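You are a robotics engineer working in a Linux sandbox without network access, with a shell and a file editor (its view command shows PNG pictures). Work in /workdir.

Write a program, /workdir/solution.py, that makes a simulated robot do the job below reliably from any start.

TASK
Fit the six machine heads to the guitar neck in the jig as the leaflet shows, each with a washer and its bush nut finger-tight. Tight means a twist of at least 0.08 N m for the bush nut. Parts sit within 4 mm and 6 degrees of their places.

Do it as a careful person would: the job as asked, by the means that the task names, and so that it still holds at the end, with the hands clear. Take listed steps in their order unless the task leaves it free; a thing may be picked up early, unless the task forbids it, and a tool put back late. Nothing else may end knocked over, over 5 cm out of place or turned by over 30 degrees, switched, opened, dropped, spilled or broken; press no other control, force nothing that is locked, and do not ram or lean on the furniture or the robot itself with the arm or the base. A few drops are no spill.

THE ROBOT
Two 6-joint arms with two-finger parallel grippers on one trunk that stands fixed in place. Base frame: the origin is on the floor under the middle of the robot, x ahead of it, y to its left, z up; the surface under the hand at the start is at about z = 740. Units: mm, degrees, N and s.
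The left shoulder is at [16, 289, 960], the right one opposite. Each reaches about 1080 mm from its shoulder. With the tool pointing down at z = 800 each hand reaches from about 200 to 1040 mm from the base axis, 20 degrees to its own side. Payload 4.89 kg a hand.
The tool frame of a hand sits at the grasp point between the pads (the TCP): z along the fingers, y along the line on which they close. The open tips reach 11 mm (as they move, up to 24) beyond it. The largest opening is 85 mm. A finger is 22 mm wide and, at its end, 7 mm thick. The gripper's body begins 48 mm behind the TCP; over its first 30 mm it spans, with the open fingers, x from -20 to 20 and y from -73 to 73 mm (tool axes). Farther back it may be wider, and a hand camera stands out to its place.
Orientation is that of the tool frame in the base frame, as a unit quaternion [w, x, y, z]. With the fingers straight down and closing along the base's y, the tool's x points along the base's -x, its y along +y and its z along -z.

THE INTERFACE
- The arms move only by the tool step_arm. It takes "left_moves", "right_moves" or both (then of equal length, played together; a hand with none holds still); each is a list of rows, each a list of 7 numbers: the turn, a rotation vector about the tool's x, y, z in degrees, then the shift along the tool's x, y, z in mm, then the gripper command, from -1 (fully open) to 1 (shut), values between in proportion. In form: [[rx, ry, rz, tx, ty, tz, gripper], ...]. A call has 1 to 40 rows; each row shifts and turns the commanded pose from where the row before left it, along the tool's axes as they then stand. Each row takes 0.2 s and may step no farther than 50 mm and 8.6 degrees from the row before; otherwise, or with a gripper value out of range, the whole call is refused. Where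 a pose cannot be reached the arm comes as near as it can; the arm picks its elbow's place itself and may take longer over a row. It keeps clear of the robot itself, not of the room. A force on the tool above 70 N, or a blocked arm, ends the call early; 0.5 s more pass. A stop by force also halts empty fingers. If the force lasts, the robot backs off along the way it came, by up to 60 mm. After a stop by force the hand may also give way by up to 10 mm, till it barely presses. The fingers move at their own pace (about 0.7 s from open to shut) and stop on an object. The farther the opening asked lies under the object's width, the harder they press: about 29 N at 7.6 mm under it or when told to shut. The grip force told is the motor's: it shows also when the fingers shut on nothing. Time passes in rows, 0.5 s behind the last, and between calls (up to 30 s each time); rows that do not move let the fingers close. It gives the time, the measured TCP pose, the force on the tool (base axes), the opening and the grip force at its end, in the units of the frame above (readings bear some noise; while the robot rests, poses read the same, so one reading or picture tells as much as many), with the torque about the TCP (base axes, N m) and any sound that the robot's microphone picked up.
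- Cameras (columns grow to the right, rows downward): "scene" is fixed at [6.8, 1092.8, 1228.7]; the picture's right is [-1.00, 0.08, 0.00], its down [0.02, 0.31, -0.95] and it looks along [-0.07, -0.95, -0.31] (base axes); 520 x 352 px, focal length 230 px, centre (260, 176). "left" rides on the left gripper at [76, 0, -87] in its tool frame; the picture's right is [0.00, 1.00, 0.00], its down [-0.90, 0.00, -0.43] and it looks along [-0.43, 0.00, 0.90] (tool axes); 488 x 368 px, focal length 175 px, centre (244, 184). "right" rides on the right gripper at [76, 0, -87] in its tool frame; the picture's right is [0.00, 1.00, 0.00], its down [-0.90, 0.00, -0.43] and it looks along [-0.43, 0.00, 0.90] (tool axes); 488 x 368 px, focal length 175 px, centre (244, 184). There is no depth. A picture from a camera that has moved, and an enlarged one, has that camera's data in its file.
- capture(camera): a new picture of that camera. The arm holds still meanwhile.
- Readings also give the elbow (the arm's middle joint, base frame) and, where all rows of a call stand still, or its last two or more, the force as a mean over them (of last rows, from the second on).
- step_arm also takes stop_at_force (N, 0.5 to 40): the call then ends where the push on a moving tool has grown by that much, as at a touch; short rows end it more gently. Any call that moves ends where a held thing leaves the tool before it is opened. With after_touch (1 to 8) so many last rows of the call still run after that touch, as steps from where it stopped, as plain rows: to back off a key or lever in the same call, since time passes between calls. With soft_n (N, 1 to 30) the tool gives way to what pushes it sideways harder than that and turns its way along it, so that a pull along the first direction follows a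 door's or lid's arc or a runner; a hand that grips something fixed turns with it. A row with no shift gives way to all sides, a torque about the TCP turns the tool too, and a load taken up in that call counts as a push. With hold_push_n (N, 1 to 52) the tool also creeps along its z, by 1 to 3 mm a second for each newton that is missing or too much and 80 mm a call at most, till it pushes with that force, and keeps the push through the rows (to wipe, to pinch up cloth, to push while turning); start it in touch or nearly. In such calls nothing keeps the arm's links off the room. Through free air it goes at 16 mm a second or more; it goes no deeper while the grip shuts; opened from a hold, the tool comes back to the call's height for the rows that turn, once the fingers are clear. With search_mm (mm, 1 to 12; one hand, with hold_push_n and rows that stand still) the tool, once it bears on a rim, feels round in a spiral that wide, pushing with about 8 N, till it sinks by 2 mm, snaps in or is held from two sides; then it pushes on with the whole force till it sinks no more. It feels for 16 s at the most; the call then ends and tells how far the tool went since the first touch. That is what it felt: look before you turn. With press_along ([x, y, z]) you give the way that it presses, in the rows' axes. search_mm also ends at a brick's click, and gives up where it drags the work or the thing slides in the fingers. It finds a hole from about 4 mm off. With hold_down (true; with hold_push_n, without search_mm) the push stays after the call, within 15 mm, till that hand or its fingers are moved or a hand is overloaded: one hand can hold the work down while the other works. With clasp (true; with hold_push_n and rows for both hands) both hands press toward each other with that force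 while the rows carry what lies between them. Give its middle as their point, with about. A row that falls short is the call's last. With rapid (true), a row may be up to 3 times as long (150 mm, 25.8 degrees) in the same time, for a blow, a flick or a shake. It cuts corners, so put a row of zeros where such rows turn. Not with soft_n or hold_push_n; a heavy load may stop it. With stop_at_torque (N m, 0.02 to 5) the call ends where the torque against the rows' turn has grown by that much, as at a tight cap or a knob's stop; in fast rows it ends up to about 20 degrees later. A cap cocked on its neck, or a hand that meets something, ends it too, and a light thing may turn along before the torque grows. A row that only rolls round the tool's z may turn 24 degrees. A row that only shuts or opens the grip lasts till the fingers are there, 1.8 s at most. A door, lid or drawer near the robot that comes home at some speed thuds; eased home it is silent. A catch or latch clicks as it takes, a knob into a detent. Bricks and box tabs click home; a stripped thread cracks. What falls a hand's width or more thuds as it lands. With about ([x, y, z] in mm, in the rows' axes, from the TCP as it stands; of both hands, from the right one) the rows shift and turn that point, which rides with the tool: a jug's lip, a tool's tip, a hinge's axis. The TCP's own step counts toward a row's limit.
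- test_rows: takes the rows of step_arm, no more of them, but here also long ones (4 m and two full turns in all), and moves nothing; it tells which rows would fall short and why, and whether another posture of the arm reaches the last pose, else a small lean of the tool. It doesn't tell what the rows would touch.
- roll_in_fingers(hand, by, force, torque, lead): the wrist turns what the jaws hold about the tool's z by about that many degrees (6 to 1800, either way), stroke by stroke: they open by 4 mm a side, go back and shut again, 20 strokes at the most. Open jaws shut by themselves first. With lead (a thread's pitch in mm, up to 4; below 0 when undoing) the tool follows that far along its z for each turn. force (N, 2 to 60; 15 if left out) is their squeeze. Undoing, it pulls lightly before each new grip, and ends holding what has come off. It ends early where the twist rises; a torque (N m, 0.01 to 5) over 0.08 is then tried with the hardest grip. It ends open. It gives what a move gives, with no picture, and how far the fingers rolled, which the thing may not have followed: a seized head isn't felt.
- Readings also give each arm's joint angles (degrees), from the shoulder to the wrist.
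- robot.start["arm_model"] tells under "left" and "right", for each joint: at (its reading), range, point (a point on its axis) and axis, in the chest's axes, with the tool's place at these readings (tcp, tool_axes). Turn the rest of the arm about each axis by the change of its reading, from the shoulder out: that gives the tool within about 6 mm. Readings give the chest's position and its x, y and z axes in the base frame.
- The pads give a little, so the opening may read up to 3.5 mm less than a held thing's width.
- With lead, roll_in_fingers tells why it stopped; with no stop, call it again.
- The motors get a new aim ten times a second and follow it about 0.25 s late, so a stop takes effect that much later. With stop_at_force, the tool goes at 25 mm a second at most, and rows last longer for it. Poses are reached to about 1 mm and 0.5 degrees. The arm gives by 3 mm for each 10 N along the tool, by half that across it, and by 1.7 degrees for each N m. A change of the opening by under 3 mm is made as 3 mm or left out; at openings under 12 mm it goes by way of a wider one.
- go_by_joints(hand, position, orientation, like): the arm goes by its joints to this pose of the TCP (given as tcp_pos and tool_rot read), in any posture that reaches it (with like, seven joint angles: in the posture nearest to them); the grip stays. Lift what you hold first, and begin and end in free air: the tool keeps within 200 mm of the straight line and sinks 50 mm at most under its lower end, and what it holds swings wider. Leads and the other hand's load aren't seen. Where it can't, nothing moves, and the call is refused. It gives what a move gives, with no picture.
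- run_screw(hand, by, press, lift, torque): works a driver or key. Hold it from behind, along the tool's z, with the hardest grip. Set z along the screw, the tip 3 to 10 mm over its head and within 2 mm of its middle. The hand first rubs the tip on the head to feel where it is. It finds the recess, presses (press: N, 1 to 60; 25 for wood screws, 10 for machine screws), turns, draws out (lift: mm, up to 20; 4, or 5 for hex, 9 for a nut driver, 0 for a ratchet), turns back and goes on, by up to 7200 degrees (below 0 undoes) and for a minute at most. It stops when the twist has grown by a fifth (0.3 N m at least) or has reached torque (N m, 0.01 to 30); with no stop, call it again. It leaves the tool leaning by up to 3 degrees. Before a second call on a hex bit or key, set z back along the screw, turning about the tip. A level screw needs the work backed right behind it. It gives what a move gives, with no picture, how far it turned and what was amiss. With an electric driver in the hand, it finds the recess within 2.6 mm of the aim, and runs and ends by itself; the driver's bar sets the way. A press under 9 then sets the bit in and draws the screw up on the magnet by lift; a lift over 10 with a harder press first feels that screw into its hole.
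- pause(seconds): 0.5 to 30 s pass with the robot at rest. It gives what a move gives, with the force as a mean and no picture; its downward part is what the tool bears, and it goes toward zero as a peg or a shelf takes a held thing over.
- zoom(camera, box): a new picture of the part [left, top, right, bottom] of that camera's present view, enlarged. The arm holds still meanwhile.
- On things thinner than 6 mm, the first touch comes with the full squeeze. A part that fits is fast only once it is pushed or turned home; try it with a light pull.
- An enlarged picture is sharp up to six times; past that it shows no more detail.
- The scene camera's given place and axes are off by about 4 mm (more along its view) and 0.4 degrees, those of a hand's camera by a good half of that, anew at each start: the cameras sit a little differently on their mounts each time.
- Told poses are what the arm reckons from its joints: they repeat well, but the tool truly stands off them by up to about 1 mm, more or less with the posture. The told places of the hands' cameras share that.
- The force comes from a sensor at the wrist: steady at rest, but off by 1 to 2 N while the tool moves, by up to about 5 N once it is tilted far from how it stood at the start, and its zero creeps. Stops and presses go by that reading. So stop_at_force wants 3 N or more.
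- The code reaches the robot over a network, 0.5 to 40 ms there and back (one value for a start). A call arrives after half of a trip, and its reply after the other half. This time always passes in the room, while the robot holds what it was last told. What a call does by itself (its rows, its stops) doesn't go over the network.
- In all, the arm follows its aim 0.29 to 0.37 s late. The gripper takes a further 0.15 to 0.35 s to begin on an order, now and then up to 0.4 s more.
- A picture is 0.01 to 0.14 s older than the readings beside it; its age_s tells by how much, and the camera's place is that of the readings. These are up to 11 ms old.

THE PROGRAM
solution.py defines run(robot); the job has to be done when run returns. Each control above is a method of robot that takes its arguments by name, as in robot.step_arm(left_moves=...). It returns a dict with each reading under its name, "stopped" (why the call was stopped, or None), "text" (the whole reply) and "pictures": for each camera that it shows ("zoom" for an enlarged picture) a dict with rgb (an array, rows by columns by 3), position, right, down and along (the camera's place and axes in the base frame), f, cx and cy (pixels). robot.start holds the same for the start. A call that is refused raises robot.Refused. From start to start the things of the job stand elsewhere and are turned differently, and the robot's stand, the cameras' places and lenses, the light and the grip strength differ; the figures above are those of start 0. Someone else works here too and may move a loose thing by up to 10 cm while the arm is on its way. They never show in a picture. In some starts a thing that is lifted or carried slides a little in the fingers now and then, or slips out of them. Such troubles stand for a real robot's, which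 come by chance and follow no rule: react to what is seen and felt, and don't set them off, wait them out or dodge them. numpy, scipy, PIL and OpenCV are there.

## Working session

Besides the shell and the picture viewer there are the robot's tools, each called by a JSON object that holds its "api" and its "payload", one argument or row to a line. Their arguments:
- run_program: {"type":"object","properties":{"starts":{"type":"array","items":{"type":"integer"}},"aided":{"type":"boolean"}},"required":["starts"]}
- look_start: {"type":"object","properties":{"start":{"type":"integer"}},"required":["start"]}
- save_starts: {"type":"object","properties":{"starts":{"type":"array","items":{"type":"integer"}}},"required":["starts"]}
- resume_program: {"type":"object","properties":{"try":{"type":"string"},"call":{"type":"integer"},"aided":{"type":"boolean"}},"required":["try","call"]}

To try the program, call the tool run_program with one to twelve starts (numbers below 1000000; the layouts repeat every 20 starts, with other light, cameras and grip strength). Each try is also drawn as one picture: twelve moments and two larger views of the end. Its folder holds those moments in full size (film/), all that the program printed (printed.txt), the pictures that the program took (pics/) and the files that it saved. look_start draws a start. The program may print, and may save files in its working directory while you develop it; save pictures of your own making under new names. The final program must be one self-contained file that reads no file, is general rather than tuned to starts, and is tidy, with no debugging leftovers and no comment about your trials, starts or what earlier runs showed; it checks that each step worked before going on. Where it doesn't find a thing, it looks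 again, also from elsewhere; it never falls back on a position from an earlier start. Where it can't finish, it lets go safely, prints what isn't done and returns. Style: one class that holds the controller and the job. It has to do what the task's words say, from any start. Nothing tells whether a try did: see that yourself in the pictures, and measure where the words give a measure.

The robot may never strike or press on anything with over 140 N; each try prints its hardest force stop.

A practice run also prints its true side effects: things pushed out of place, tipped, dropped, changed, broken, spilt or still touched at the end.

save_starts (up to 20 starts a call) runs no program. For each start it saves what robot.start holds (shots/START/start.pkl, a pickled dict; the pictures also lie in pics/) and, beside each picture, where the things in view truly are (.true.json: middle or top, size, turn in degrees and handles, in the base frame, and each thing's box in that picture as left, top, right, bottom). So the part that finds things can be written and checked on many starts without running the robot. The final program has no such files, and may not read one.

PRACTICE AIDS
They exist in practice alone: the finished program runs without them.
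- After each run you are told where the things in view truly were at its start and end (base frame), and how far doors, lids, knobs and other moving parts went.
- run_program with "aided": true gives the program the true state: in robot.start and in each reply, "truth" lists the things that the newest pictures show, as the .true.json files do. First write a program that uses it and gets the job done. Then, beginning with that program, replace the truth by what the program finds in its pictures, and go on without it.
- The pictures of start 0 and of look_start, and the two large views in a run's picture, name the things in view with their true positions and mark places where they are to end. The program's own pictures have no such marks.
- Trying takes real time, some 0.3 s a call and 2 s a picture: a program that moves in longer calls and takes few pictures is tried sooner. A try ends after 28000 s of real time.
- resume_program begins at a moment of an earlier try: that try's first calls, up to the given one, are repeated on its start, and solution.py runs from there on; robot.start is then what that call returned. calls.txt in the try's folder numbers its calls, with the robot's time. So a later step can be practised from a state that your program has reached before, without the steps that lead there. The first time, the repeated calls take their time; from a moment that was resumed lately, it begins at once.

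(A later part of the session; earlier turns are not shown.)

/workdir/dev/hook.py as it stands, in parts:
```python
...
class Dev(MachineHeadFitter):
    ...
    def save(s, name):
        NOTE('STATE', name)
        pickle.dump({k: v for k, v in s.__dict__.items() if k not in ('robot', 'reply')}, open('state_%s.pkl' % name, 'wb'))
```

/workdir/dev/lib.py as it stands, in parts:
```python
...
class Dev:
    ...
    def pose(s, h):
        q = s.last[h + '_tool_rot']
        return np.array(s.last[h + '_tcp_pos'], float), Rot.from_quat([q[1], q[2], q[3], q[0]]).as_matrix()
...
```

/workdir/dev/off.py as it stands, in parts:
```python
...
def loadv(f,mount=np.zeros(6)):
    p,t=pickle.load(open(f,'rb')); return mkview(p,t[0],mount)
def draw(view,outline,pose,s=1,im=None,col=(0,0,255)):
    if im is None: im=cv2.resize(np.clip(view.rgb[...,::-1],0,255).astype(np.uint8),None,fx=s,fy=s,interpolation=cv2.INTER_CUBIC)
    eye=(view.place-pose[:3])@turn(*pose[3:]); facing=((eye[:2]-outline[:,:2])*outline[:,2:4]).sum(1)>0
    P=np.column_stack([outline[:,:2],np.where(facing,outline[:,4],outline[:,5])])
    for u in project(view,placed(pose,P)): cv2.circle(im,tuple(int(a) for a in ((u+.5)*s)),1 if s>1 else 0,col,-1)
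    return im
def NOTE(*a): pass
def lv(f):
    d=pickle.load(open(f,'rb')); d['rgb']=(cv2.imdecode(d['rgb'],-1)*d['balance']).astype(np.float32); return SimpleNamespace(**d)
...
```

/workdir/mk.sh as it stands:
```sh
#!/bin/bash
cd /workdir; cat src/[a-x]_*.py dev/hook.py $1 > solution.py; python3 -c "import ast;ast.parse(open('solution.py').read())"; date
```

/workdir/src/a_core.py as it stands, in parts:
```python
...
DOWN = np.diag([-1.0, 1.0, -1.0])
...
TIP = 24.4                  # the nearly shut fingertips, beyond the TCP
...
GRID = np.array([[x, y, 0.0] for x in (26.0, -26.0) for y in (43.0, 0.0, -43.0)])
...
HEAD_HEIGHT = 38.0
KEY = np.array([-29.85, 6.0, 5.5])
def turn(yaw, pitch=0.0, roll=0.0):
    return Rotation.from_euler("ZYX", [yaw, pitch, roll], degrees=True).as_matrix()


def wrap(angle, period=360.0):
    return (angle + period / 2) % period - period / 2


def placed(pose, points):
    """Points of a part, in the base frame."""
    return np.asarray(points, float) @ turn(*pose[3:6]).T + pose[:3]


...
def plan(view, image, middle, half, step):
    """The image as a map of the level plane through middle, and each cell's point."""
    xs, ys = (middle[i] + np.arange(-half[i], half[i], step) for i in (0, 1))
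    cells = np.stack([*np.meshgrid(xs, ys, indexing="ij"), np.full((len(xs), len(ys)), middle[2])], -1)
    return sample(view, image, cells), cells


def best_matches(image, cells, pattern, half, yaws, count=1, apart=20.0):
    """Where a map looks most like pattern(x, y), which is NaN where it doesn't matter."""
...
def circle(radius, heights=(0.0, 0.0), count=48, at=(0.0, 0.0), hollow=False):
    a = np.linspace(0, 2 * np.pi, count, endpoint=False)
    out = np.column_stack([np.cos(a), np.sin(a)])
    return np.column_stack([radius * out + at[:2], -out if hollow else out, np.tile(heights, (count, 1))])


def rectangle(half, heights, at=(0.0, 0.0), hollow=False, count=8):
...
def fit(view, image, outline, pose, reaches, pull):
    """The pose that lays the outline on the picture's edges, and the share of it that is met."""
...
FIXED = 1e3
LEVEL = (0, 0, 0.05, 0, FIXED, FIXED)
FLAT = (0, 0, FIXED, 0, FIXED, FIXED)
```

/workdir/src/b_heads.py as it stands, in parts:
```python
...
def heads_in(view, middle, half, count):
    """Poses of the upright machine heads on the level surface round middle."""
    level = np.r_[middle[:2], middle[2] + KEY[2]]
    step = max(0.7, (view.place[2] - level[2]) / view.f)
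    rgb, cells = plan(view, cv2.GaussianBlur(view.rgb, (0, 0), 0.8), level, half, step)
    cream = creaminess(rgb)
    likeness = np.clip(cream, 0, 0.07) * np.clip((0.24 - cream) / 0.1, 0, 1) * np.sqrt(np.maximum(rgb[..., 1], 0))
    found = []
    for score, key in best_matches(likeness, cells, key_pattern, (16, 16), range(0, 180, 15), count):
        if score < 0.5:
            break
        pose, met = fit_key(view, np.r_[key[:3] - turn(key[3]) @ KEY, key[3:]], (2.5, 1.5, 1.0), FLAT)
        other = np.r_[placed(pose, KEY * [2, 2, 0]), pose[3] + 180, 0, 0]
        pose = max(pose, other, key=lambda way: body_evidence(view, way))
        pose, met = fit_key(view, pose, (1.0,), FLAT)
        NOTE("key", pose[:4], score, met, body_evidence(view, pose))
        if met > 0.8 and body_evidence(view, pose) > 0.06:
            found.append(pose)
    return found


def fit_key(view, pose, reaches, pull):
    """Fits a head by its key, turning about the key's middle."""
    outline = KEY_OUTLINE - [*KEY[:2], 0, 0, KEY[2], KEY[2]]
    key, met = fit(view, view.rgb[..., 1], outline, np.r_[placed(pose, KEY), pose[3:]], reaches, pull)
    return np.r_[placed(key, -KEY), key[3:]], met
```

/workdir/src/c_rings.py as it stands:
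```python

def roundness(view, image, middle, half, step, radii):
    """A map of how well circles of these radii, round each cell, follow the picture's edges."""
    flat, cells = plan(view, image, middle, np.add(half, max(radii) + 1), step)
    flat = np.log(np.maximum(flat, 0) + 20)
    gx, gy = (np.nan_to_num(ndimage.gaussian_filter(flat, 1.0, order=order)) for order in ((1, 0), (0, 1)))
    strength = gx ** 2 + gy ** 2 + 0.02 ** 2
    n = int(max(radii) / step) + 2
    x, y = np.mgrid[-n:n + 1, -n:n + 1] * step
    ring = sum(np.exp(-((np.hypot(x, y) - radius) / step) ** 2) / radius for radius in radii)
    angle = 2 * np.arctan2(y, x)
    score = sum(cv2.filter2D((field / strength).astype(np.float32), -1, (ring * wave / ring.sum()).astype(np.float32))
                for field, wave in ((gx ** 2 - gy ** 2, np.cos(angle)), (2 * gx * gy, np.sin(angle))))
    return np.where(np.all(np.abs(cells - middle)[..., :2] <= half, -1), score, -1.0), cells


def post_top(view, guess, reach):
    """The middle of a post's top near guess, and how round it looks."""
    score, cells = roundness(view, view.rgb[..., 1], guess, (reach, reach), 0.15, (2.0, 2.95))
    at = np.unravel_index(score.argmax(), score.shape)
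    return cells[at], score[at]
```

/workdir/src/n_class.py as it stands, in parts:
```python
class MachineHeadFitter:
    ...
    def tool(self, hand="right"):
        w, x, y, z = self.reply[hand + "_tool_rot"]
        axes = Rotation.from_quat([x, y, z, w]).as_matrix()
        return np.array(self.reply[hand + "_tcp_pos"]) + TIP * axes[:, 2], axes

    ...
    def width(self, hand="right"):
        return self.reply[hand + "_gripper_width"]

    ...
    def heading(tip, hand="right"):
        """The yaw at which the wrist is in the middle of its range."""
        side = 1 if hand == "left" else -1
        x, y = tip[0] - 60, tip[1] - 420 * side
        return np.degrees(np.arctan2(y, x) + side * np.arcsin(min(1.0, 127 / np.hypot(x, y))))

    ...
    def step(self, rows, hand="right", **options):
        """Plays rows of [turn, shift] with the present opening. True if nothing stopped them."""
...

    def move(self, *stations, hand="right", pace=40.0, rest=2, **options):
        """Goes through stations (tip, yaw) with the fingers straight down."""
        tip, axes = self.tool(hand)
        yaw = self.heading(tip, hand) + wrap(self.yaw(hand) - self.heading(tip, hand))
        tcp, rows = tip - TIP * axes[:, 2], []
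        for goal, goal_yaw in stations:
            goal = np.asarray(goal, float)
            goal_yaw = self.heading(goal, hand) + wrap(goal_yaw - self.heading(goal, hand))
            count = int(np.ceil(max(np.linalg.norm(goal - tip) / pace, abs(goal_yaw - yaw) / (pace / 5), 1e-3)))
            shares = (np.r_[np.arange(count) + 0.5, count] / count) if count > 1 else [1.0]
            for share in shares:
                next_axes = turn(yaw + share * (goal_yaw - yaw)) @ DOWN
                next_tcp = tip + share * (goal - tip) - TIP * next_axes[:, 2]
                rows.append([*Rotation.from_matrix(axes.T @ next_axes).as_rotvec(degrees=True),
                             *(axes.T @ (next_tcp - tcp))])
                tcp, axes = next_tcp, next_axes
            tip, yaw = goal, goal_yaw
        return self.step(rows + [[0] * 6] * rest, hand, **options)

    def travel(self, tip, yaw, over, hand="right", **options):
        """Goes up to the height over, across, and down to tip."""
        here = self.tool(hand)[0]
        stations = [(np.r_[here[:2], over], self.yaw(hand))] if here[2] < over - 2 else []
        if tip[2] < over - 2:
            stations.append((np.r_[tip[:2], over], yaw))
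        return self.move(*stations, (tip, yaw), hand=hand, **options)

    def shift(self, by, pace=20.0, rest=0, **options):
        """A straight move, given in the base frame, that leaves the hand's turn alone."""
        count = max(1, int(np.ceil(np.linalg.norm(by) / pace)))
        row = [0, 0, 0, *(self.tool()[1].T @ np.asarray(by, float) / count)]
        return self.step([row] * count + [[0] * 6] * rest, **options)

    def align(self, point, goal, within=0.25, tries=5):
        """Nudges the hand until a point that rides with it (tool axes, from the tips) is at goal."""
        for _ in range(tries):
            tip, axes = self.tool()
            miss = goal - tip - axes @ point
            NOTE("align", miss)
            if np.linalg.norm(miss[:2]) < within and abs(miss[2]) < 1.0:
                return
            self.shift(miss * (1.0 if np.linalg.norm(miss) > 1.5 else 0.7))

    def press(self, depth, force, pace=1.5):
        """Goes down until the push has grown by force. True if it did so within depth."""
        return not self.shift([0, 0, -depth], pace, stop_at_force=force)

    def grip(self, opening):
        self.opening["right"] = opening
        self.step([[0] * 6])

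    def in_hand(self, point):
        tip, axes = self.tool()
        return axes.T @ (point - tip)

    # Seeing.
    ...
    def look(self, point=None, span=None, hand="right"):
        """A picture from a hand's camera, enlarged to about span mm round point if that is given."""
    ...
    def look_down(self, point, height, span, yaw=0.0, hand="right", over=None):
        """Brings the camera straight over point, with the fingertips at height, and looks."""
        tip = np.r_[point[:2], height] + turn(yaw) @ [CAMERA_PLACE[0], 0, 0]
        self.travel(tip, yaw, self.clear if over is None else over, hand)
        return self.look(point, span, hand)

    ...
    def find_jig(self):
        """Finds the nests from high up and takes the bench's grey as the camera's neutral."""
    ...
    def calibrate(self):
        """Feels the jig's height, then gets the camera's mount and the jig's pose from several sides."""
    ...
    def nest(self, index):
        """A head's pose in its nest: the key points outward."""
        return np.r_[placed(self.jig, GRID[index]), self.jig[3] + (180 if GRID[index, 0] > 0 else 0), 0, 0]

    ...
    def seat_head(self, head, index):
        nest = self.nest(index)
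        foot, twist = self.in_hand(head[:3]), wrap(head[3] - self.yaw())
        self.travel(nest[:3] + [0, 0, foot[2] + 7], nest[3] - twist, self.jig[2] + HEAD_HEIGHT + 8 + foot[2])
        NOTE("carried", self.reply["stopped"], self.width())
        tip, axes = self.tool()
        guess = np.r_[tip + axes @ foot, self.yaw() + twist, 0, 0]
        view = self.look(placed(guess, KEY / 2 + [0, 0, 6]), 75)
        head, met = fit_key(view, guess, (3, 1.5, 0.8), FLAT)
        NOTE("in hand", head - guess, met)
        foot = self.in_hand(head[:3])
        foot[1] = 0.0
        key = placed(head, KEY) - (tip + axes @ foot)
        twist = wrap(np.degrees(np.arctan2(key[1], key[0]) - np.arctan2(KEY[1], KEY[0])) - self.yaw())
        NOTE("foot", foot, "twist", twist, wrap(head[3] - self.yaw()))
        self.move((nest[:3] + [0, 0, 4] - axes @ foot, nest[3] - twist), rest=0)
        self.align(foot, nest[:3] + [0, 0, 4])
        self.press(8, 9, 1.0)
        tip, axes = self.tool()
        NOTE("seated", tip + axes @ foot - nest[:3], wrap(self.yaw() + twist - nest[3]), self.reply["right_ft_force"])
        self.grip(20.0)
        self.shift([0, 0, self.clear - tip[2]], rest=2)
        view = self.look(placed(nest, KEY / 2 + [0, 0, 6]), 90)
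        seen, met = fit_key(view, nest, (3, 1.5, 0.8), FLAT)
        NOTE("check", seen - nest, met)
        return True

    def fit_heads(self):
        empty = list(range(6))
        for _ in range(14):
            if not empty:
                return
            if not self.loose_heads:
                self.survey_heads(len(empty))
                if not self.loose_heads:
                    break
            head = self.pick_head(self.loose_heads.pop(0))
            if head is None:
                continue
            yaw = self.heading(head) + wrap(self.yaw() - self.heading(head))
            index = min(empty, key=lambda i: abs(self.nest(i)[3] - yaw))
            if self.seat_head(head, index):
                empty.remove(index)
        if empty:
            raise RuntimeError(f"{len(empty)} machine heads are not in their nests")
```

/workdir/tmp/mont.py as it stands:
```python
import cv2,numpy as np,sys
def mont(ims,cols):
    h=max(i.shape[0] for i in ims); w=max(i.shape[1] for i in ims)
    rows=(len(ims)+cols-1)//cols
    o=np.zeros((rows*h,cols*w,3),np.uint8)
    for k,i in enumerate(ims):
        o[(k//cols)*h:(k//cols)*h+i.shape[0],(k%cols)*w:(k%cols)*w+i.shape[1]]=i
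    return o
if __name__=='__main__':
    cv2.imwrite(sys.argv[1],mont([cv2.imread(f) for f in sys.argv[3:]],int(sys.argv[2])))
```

```bash
cd /workdir; cat > src/d_neck.py <<'E'


# The neck, from the middle of its holes on the headstock's face; +y is toward its tip.
BOARD = 10.6                # the fingerboard, above that face
FRETS = -89.0 - 628.0 * (1 - 0.5 ** (np.arange(23) / 12))
DOTS = [(0.0, (FRETS[n - 1] + FRETS[n]) / 2) for n in (3, 5, 7, 9, 15, 17, 19, 21)]
BALANCE = np.array([0.0, -247.0, BOARD])
HEEL = np.array([0.0, -490.0, BOARD])
HOLES = np.vstack([circle(5.2, count=24, at=at, hollow=True) for at in GRID])
FINGERBOARD = np.vstack([circle(3.2, (BOARD, BOARD), 32, at) for at in DOTS]
                        + [rectangle((17.0, 1.1), (BOARD + 0.5, BOARD + 0.5), (0, y))[16:] for y in FRETS[1:]])


def holes_pattern(x, y):
    edge = np.hypot(np.abs(x) - 26, y - 43 * np.clip(np.round(y / 43), -1, 1))
    return np.where(edge < 10, edge > 5.2, np.nan)


def dots_pattern(x, y):
    """The fingerboard round its balance point."""
    y = y + BALANCE[1]
    dots = np.min([np.hypot(x, y - at[1]) for at in DOTS], axis=0) < 3.2
    frets = np.min(np.abs(y[..., None] - FRETS), axis=-1) < 1.2
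    return np.where((np.abs(x) < 17) & (y < BALANCE[1] + 25), dots + 0.4 * frets, np.nan)


def fit_fingerboard(view, pose, stretch, reaches):
    """Fits the neck by the frets and dots between two stations along it."""
    outline = FINGERBOARD[(FINGERBOARD[:, 1] > stretch[0]) & (FINGERBOARD[:, 1] < stretch[1])]
    middle = np.array([0.0, np.mean(stretch), BOARD])
    local, met = fit(view, view.rgb[..., 1], outline - [0, middle[1], 0, 0, BOARD, BOARD],
                     np.r_[placed(pose, middle), pose[3:]], reaches, (0, 0, 0.02, 0, FIXED, 0.05))
    return np.r_[placed(local, -middle), local[3:]], met
E
python3 - <<'E'
s=open('/workdir/src/c_rings.py').read()
s=s.replace('''    gx, gy = (np.nan_to_num(ndimage.gaussian_filter(flat, 1.0, order=order)) for order in ((1, 0), (0, 1)))
    strength = gx ** 2 + gy ** 2 + 0.02 ** 2
''','''    gx, gy = (np.nan_to_num(ndimage.gaussian_filter(flat, (1, 1, 0), order)) for order in ((1, 0, 0), (0, 1, 0)))
    xx, yy, xy = ((a * b).mean(-1) for a, b in ((gx, gx), (gy, gy), (gx, gy)))
    strength = xx + yy + 0.02 ** 2
''').replace("((gx ** 2 - gy ** 2, np.cos(angle)), (2 * gx * gy, np.sin(angle)))","((xx - yy, np.cos(angle)), (2 * xy, np.sin(angle)))")
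s=s.replace("def roundness(view, image, middle","def roundness(view, middle").replace("plan(view, image, middle, np.add","plan(view, view.rgb, middle, np.add").replace("roundness(view, view.rgb[..., 1], guess","roundness(view, guess")
open('/workdir/src/c_rings.py','w').write(s)
E
cat > tmp/a.py <<'E'
exec(open('/workdir/dev/off.py').read())
for f in sorted(glob.glob('runs/008*/v*_seat_head.pkl'))[1::2]+sorted(glob.glob('runs/008*9/v*_pick_head.pkl'))[::2]:
    v=lv(f); tip,A=v.tool
    z=v.jig[2]-(12 if 'pick' in f else 0)
    yaw=np.degrees(np.arctan2(-A[0,1],A[1,1]))
    g=np.r_[tip[:2],z,yaw,0,0]
    hs=heads_in(v,placed(g,KEY*[1,1,0]),(15,15),1)
    p,m=fit_key(v,hs[0] if hs else g,(3,1.5,.8),FLAT)
    t,s=post_top(v,p[:3]+[0,0,38],6)
    print(f[5:],len(hs),round(m,2),(t-p[:3])@turn(p[3]),round(s,2))
M=np.array([-2.71,-2.06,-0.47,-0.19,-0.1,0.22])
ims=[]
for f in glob.glob('runs/008*/v003*.pkl'):
    v=lv(f)
    im,c=plan(v,v.rgb[...,0],v.place*[0,0,0]+[760,100,779.7],(130,200),1.0)
    print(best_matches(im,c,holes_pattern,(45,60),range(-12,13,3),3))
v=loadv('runs/003_start0/stock_top.pkl',M)
im,c=plan(v,v.rgb[...,0],np.array([700,131,779.7]),(70,90),0.5)
s,p=best_matches(im,c,holes_pattern,(45,60),range(-6,7,2))[0]; print(s,p)
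p,m=fit(v,v.rgb[...,0],HOLES,p,(2,1.2,.8),LEVEL); print(p,m); ims.append(draw(v,HOLES,p,2))
for n,st in (('neck_a',(-200,-100)),('heel_a',(-535,-440))):
    v=loadv('runs/003_start0/%s.pkl'%n,M)
    q,m=fit_fingerboard(v,p,st,(4,3,2,1,.8)); print(q,m,placed(q,[0,np.mean(st),BOARD])-placed(p,[0,np.mean(st),BOARD])); ims.append(draw(v,FINGERBOARD,q,2))
cv2.imwrite('tmp/a.png',mont(ims,2))
E
python3 tmp/a.py
```

```text
008_start0/v040_seat_head.pkl 0 1.0 [ 0.049  0.2   38.   ] 0.52
008_start0/v060_seat_head.pkl 0 1.0 [-3.2    0.254 38.   ] 0.77
008_start0/v084_seat_head.pkl 1 1.0 [-0.2    0.099 38.   ] 0.5
008_start0/v102_seat_head.pkl 0 1.0 [-0.351  0.096 38.   ] 0.48
008_start0/v122_seat_head.pkl 0 1.0 [-0.25   0.049 38.   ] 0.58
008_start9/v032_seat_head.pkl 1 1.0 [-0.5    0.249 38.   ] 0.38
008_start9/v048_seat_head.pkl 1 0.98 [-0.501  0.248 38.   ] 0.41
008_start9/v068_seat_head.pkl 1 1.0 [-3.2    0.114 38.   ] 0.69
008_start9/v084_seat_head.pkl 1 1.0 [-0.25   0.051 38.   ] 0.57
008_start9/v021_pick_head.pkl 1 1.0 [-0.416  0.33  38.   ] 0.25
008_start9/v050_pick_head.pkl 1 0.98 [-0.307  0.195 38.   ] 0.28
008_start9/v054_pick_head.pkl 1 1.0 [-1.705  0.377 38.   ] 0.26
008_start9/v088_pick_head.pkl 1 1.0 [-0.452  0.237 38.   ] 0.25
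008_start9/v094_pick_head.pkl 1 0.98 [-0.307  0.196 38.   ] 0.28
008_start9/v098_pick_head.pkl 0 0.22 [ 1.97   1.395 38.   ] 0.29
008_start9/v104_pick_head.pkl 1 1.0 [-0.138  0.176 38.   ] 0.31
[(np.float64(0.7637476921081543), array([702. , 134. , 779.7,  -3. ,   0. ,   0. ])), (np.float64(0.3562488853931427), array([650. , 137. , 779.7,  -3. ,   0. ,   0. ])), (np.float64(0.3404172658920288), array([693. , -50. , 779.7,  -3. ,   0. ,   0. ]))]
[(np.float64(0.5500694513320923), array([809. , 112. , 779.7,  -3. ,   0. ,   0. ])), (np.float64(0.4196999669075012), array([630. , 154. , 779.7,   0. ,   0. ,   0. ])), (np.float64(0.3919096291065216), array([630. , 133. , 779.7,   0. ,   0. ,   0. ]))]
0.7019813656806946 [699.  127.  779.7  -2.    0.    0. ]
[699.191 127.452 786.711  -2.175   0.     -0.   ] 0.8819444444444444
[695.222 127.473 781.724  -2.127   0.     -0.107] 0.9125 [-3.843  0.036 -4.707]
[701.291 131.077 780.832  -2.014   0.      0.097] 0.9708333333333333 [ 3.464  3.558 -6.708]
```

View /workdir/tmp/a.png

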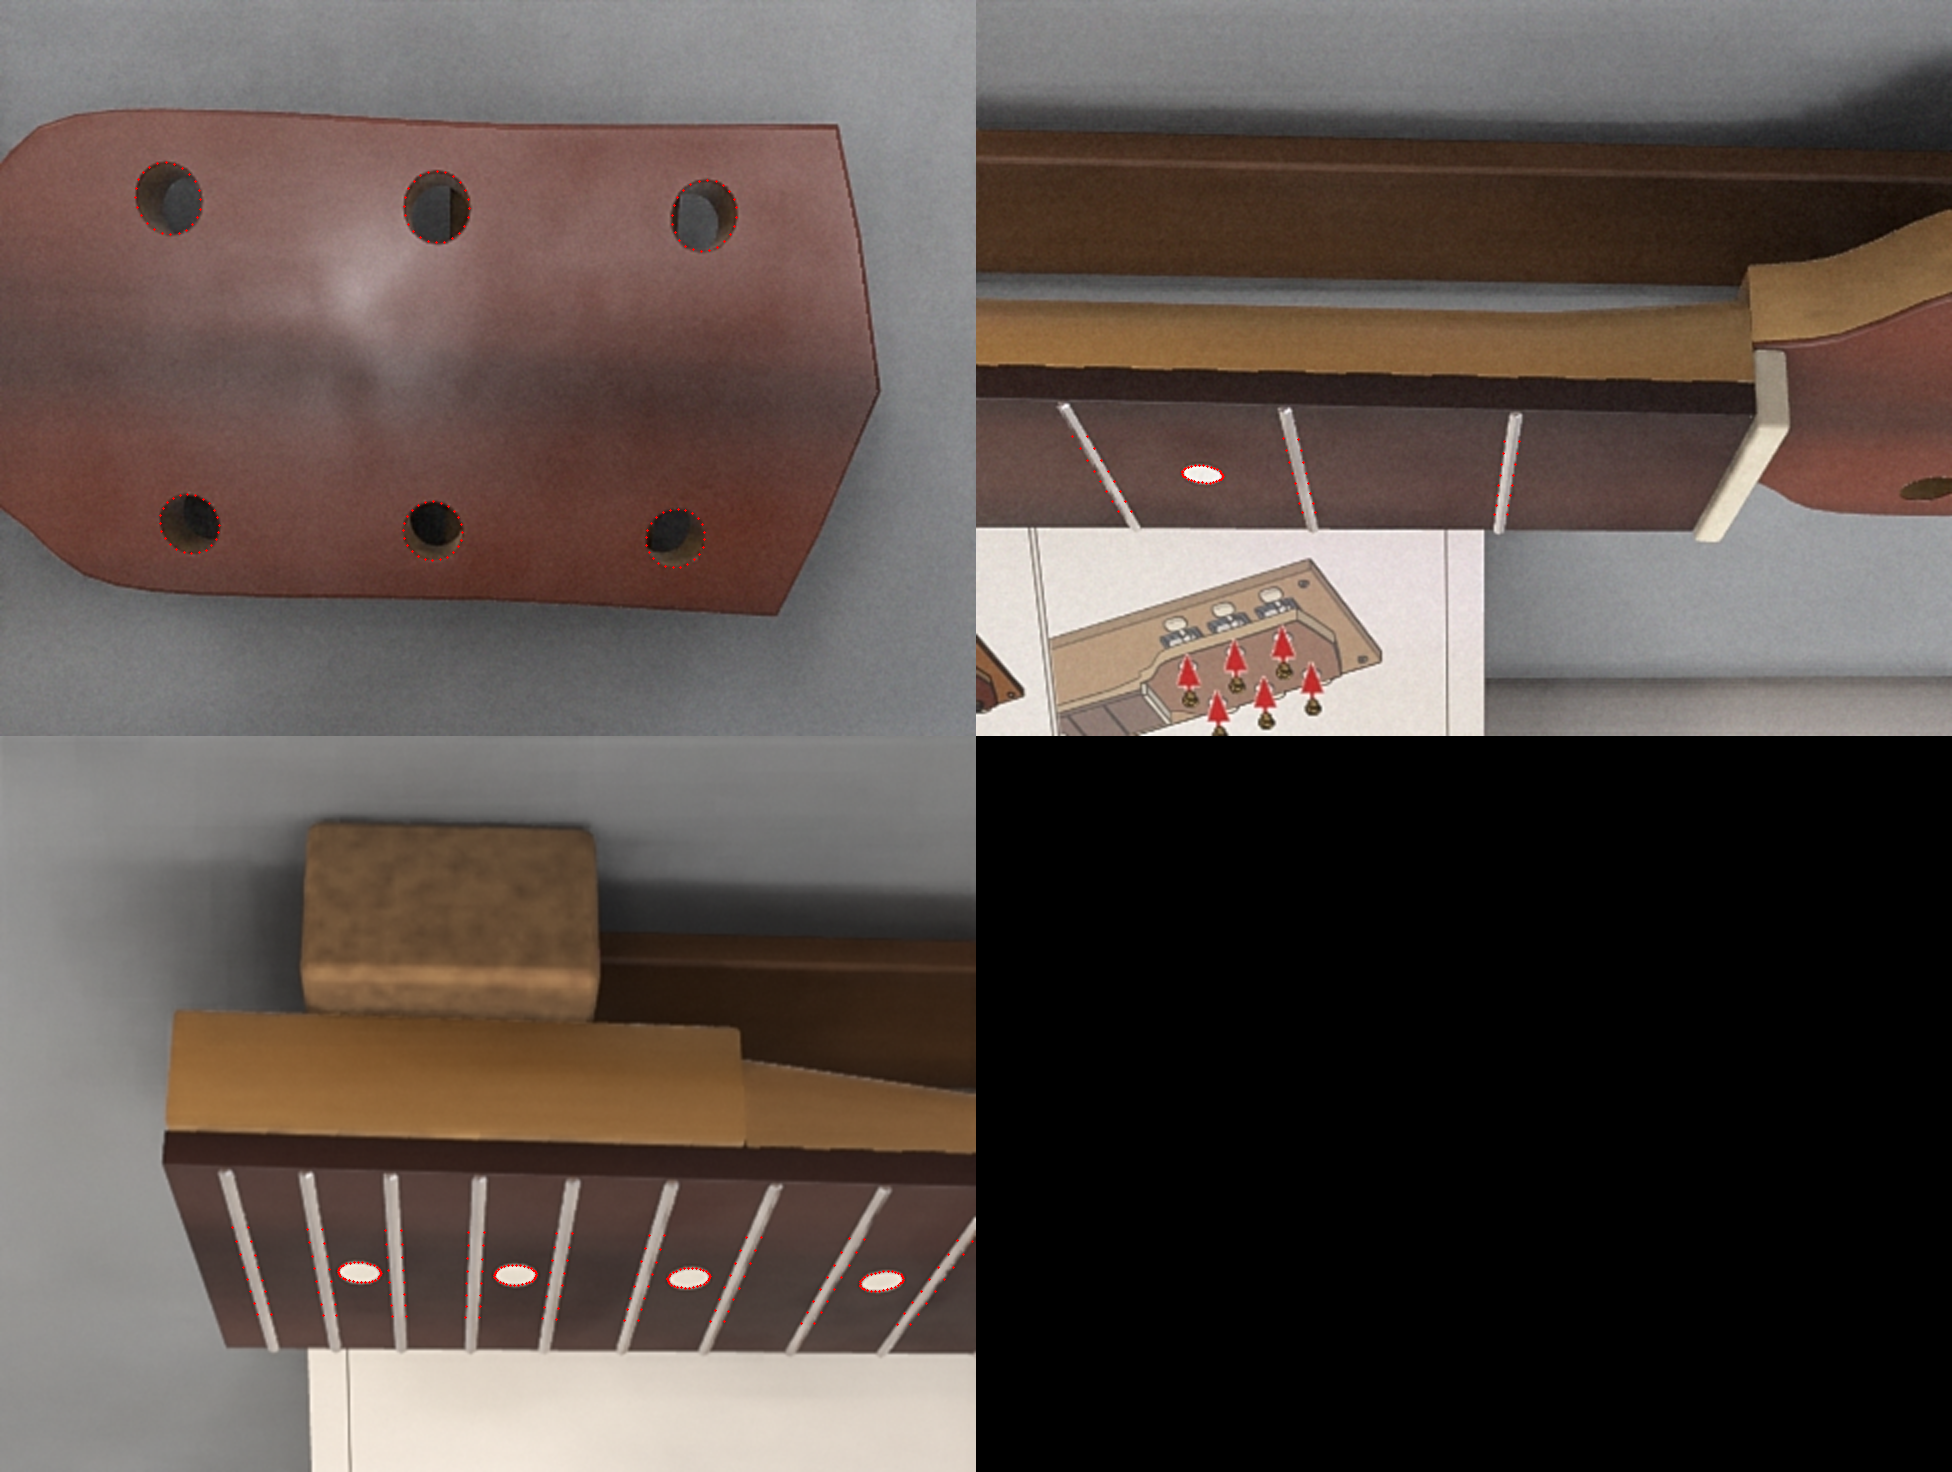

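```bash
cd /workdir; python3 - <<'E'
s=open('src/n_class.py').read()
a=s.index('    def move(self'); b=s.index('    def travel(')
s=s[:a]+'''    def rows_through(self, poses, hand="right"):
        """Rows that pass through poses (tip, axes). The robot rounds each to 0.1, so the rest is carried on."""
        tip, axes = self.tool(hand)
        tcp, rows = tip - TIP * axes[:, 2], []
        for next_tip, next_axes in poses:
            row = np.r_[Rotation.from_matrix(axes.T @ next_axes).as_rotvec(degrees=True),
                        axes.T @ (next_tip - TIP * next_axes[:, 2] - tcp)].round(1)
            tcp, axes = tcp + axes @ row[3:], axes @ Rotation.from_rotvec(row[:3], degrees=True).as_matrix()
            rows.append(row)
        return rows

    def move(self, *stations, hand="right", pace=40.0, rest=2, **options):
        """Goes through stations (tip, yaw) with the fingers straight down."""
        tip = self.tool(hand)[0]
        yaw = self.heading(tip, hand) + wrap(self.yaw(hand) - self.heading(tip, hand))
        poses = []
        for goal, goal_yaw in stations:
            goal = np.asarray(goal, float)
            goal_yaw = self.heading(goal, hand) + wrap(goal_yaw - self.heading(goal, hand))
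            count = int(np.ceil(max(np.linalg.norm(goal - tip) / pace, abs(goal_yaw - yaw) / (pace / 5), 1e-3)))
            shares = (np.r_[np.arange(count) + 0.5, count] / count) if count > 1 else [1.0]
            poses += [(tip + share * (goal - tip), turn(yaw + share * (goal_yaw - yaw)) @ DOWN) for share in shares]
            tip, yaw = goal, goal_yaw
        return self.step(self.rows_through(poses, hand) + [[0] * 6] * rest, hand, **options)

'''+s[b:]
a=s.index('    def shift(self'); b=s.index('    def press(')
s=s[:a]+'''    def shift(self, by, pace=20.0, rest=0, **options):
        """A straight move, given in the base frame, that leaves the hand's turn alone."""
        tip, axes = self.tool()
        count = max(1, int(np.ceil(np.linalg.norm(by) / pace)))
        poses = [(tip + np.multiply(by, (i + 1) / count), axes) for i in range(count)]
        return self.step(self.rows_through(poses) + [[0] * 6] * rest, **options)

    def align(self, point, goal, within=0.6, tries=3):
        """Nudges the hand, which moves by whole millimetres, until a point that rides with it is at goal."""
        for _ in range(tries):
            miss = goal - self.in_base(point)
            NOTE("align", miss)
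            if np.abs(miss[:2]).max() < within and abs(miss[2]) < 1.2:
                return
            self.shift(miss.round())

'''+s[b:]
s=s.replace('''        return axes.T @ (point - tip)
''','''        return axes.T @ (point[:3] - tip)

    def in_base(self, point):
        tip, axes = self.tool()
        return tip + axes @ point
''')
a=s.index('        self.move((nest[:3] + [0, 0, 4] - axes @ foot'); b=s.index('    def fit_heads')
s=s[:a]+'''        aim = placed(nest, (-0.3, 0, 4))
        self.move((aim - axes @ foot, nest[3] - twist), rest=0)
        self.align(foot, aim)
        self.press(8, 6, 1.0)
        NOTE("seated", (self.in_base(foot) - nest[:3]) @ turn(nest[3]), wrap(self.yaw() + twist - nest[3]), self.reply["right_ft_force"])
        if self.in_base(foot)[2] > nest[2] + 1.2:
            self.step([[0] * 6] * 2, hold_push_n=8, search_mm=2)
            NOTE("searched", (self.in_base(foot) - nest[:3]) @ turn(nest[3]), self.reply["right_ft_force"])
        self.grip(20.0)
        self.shift([0, 0, self.clear - self.tool()[0][2]], rest=2)
        view = self.look(placed(nest, KEY / 2 + [0, 0, 6]), 90)
        seen, met = fit_key(view, nest, (3, 1.5, 0.8), FLAT)
        top = post_top(view, nest[:3] + [0, 0, HEAD_HEIGHT], 6)[0]
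        NOTE("check", seen - nest, met, (top - nest[:3]) @ turn(nest[3]))
        if met > 0.7 and np.linalg.norm(top[:2] - nest[:2]) < 1.5 and np.linalg.norm(seen[:2] - nest[:2]) < 1.5:
            return True
        if met > 0.7:
            self.loose_heads.insert(0, seen)
        return False

'''+s[b:]
s+='''
    # Step 3: the neck.

    def find_neck(self):
        """The neck's pose on its stand, from the holes in its headstock."""
        for y in (-60, 70, -190):
            spot = placed(self.jig, (115, y, 27.5))
            view = self.look_down(spot, spot[2] + 130, 450, 90)
            red, cells = plan(view, redness(view.rgb), spot + [20, 20, 0], (140, 160), 1.0)
            score, neck = best_matches(red, cells, holes_pattern, (45, 60), range(-15, 16, 3))[0]
            NOTE("neck", score, neck)
            if score > 0.45:
                neck, met = self.fit_headstock(neck)
                if met > 0.6:
                    return neck
        raise RuntimeError("the neck was not found")

    def fit_headstock(self, neck):
        view = self.look_down(neck, neck[2] + 30, 150, neck[3] + 90)
        red = redness(cv2.GaussianBlur(view.rgb, (0, 0), 1.0))
        flat, cells = plan(view, red, neck[:3], (60, 75), 0.6)
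        guess = best_matches(flat, cells, holes_pattern, (40, 56), neck[3] + np.arange(-3, 4))[0][1]
        neck, met = fit(view, red, HOLES, guess, (2, 1.2, 0.8), LEVEL)
        NOTE("headstock", neck, met)
        return neck, met

    def see_fingerboard(self, neck, reach=3):
        """The neck's pose from the stretch round the hand."""
        view = self.look(placed(neck, BALANCE - [0, 45, 0]), 190)
        return fit_fingerboard(view, neck, (BALANCE[1] - 100, BALANCE[1] + 20), (reach, 3, 2, 1, 0.8))

    def held_pose(self, hold):
        """The pose of a part from its place and axes in the hand."""
        axes = self.tool()[1] @ hold[1]
        return np.r_[self.in_base(hold[0]), Rotation.from_matrix(axes).as_euler("ZYX", degrees=True)]

    def hold_of(self, pose):
        return self.in_hand(pose), self.tool()[1].T @ turn(*pose[3:])

    def fit_neck(self):
        self.opening["right"] = 68.0
        neck = self.find_neck()
        grasp = placed(neck, BALANCE)
        self.travel(grasp + [0, 0, 8], neck[3] + 90, self.clear + 15, rest=3)
        seen, met = self.see_fingerboard(neck)
        NOTE("fingerboard", seen - neck, met)
        self.move((placed(seen, BALANCE) - [0, 0, 22], seen[3] + 90), pace=12)
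        self.align(np.zeros(3), placed(seen, BALANCE) - [0, 0, 22])
        seen, met = self.see_fingerboard(neck)
        NOTE("fingerboard", seen - neck, met, self.reply["right_ft_force"], self.reply["right_torque"])
        self.grip(0.0)
        NOTE("gripped", self.width(), self.reply["right_ft_force"], self.reply["right_torque"], self.reply["right_gripper_force"])
        hold = self.hold_of(seen)
        self.shift([0, 0, 6], 3, rest=3)
        NOTE("lifted", self.width(), self.reply["right_ft_force"], self.reply["right_torque"])
        self.shift([0, 0, 36], 12, rest=3)
        seen, met = self.see_fingerboard(self.held_pose(hold))
        NOTE("held", seen, seen - self.held_pose(hold), met, self.reply["right_ft_force"], self.reply["right_torque"])
        hold = self.hold_of(seen)
        for rise in (42, 32, 32):
            neck = self.held_pose(hold)
            goal = placed(self.jig, BALANCE + [0, 0, 24 + rise])
            swing = wrap(self.jig[3] - neck[3])
            self.move((goal + turn(swing) @ (self.tool()[0] - placed(neck, BALANCE)), self.yaw() + swing), pace=15, rest=4)
            seen, met = self.see_fingerboard(self.held_pose(hold))
            NOTE("held", seen - self.jig, seen - self.held_pose(hold), met, placed(seen, HEEL) - placed(self.jig, HEEL), self.reply["right_ft_force"], self.reply["right_torque"])
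            hold = self.hold_of(seen)
        for depth in (5, 5, 10):
            self.shift([0, 0, -depth], 2.5, rest=3)
            NOTE("down", self.held_pose(hold) - self.jig, self.reply["right_ft_force"], self.reply["right_torque"])
        self.press(18, 10)
        NOTE("down", self.held_pose(hold) - self.jig, self.reply["right_ft_force"], self.reply["right_torque"])
        self.grip(68.0)
        self.shift([0, 0, 35], rest=3)
        seated = np.r_[placed(self.jig, (0, 0, 24)), self.jig[3:]]
        seen, met = self.see_fingerboard(seated)
        NOTE("released", seen - self.jig, met, placed(seen, HEEL) - placed(self.jig, HEEL))
        self.look_down(placed(seated, HEEL), seated[2] + 35, 150, 90)
        self.neck, met = self.fit_headstock(seated)
        NOTE(self.neck - self.jig)
'''
open('src/n_class.py','w').write(s)
s=open('src/d_neck.py').read()
a=s.index('def dots_pattern'); b=s.index('def fit_fingerboard')
s=s[:a]+'''def redness(rgb):
    return rgb[..., 0] - rgb[..., 1]


'''+s[b:]
open('src/d_neck.py','w').write(s)
E
cat > dev/m1.py <<'E'
def run(robot):
    j = Dev(robot)
    j.find_jig(); j.calibrate(); j.save('cal'); j.fit_heads(); j.save('heads'); j.fit_neck(); j.save('neck')
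    for y in (-60, 40):
        j.look_down(j.jig[:3] + [-140, y, 5], j.jig[2] + 100, 300)
E
sed -i 's/        NOTE("key", pose\[:4\], score, met, body_evidence(view, pose))/        if met > 0.7: NOTE("key", pose[:4], score, met, body_evidence(view, pose))/' src/b_heads.py
./mk.sh dev/m1.py
```

```text
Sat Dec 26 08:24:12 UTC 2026
```

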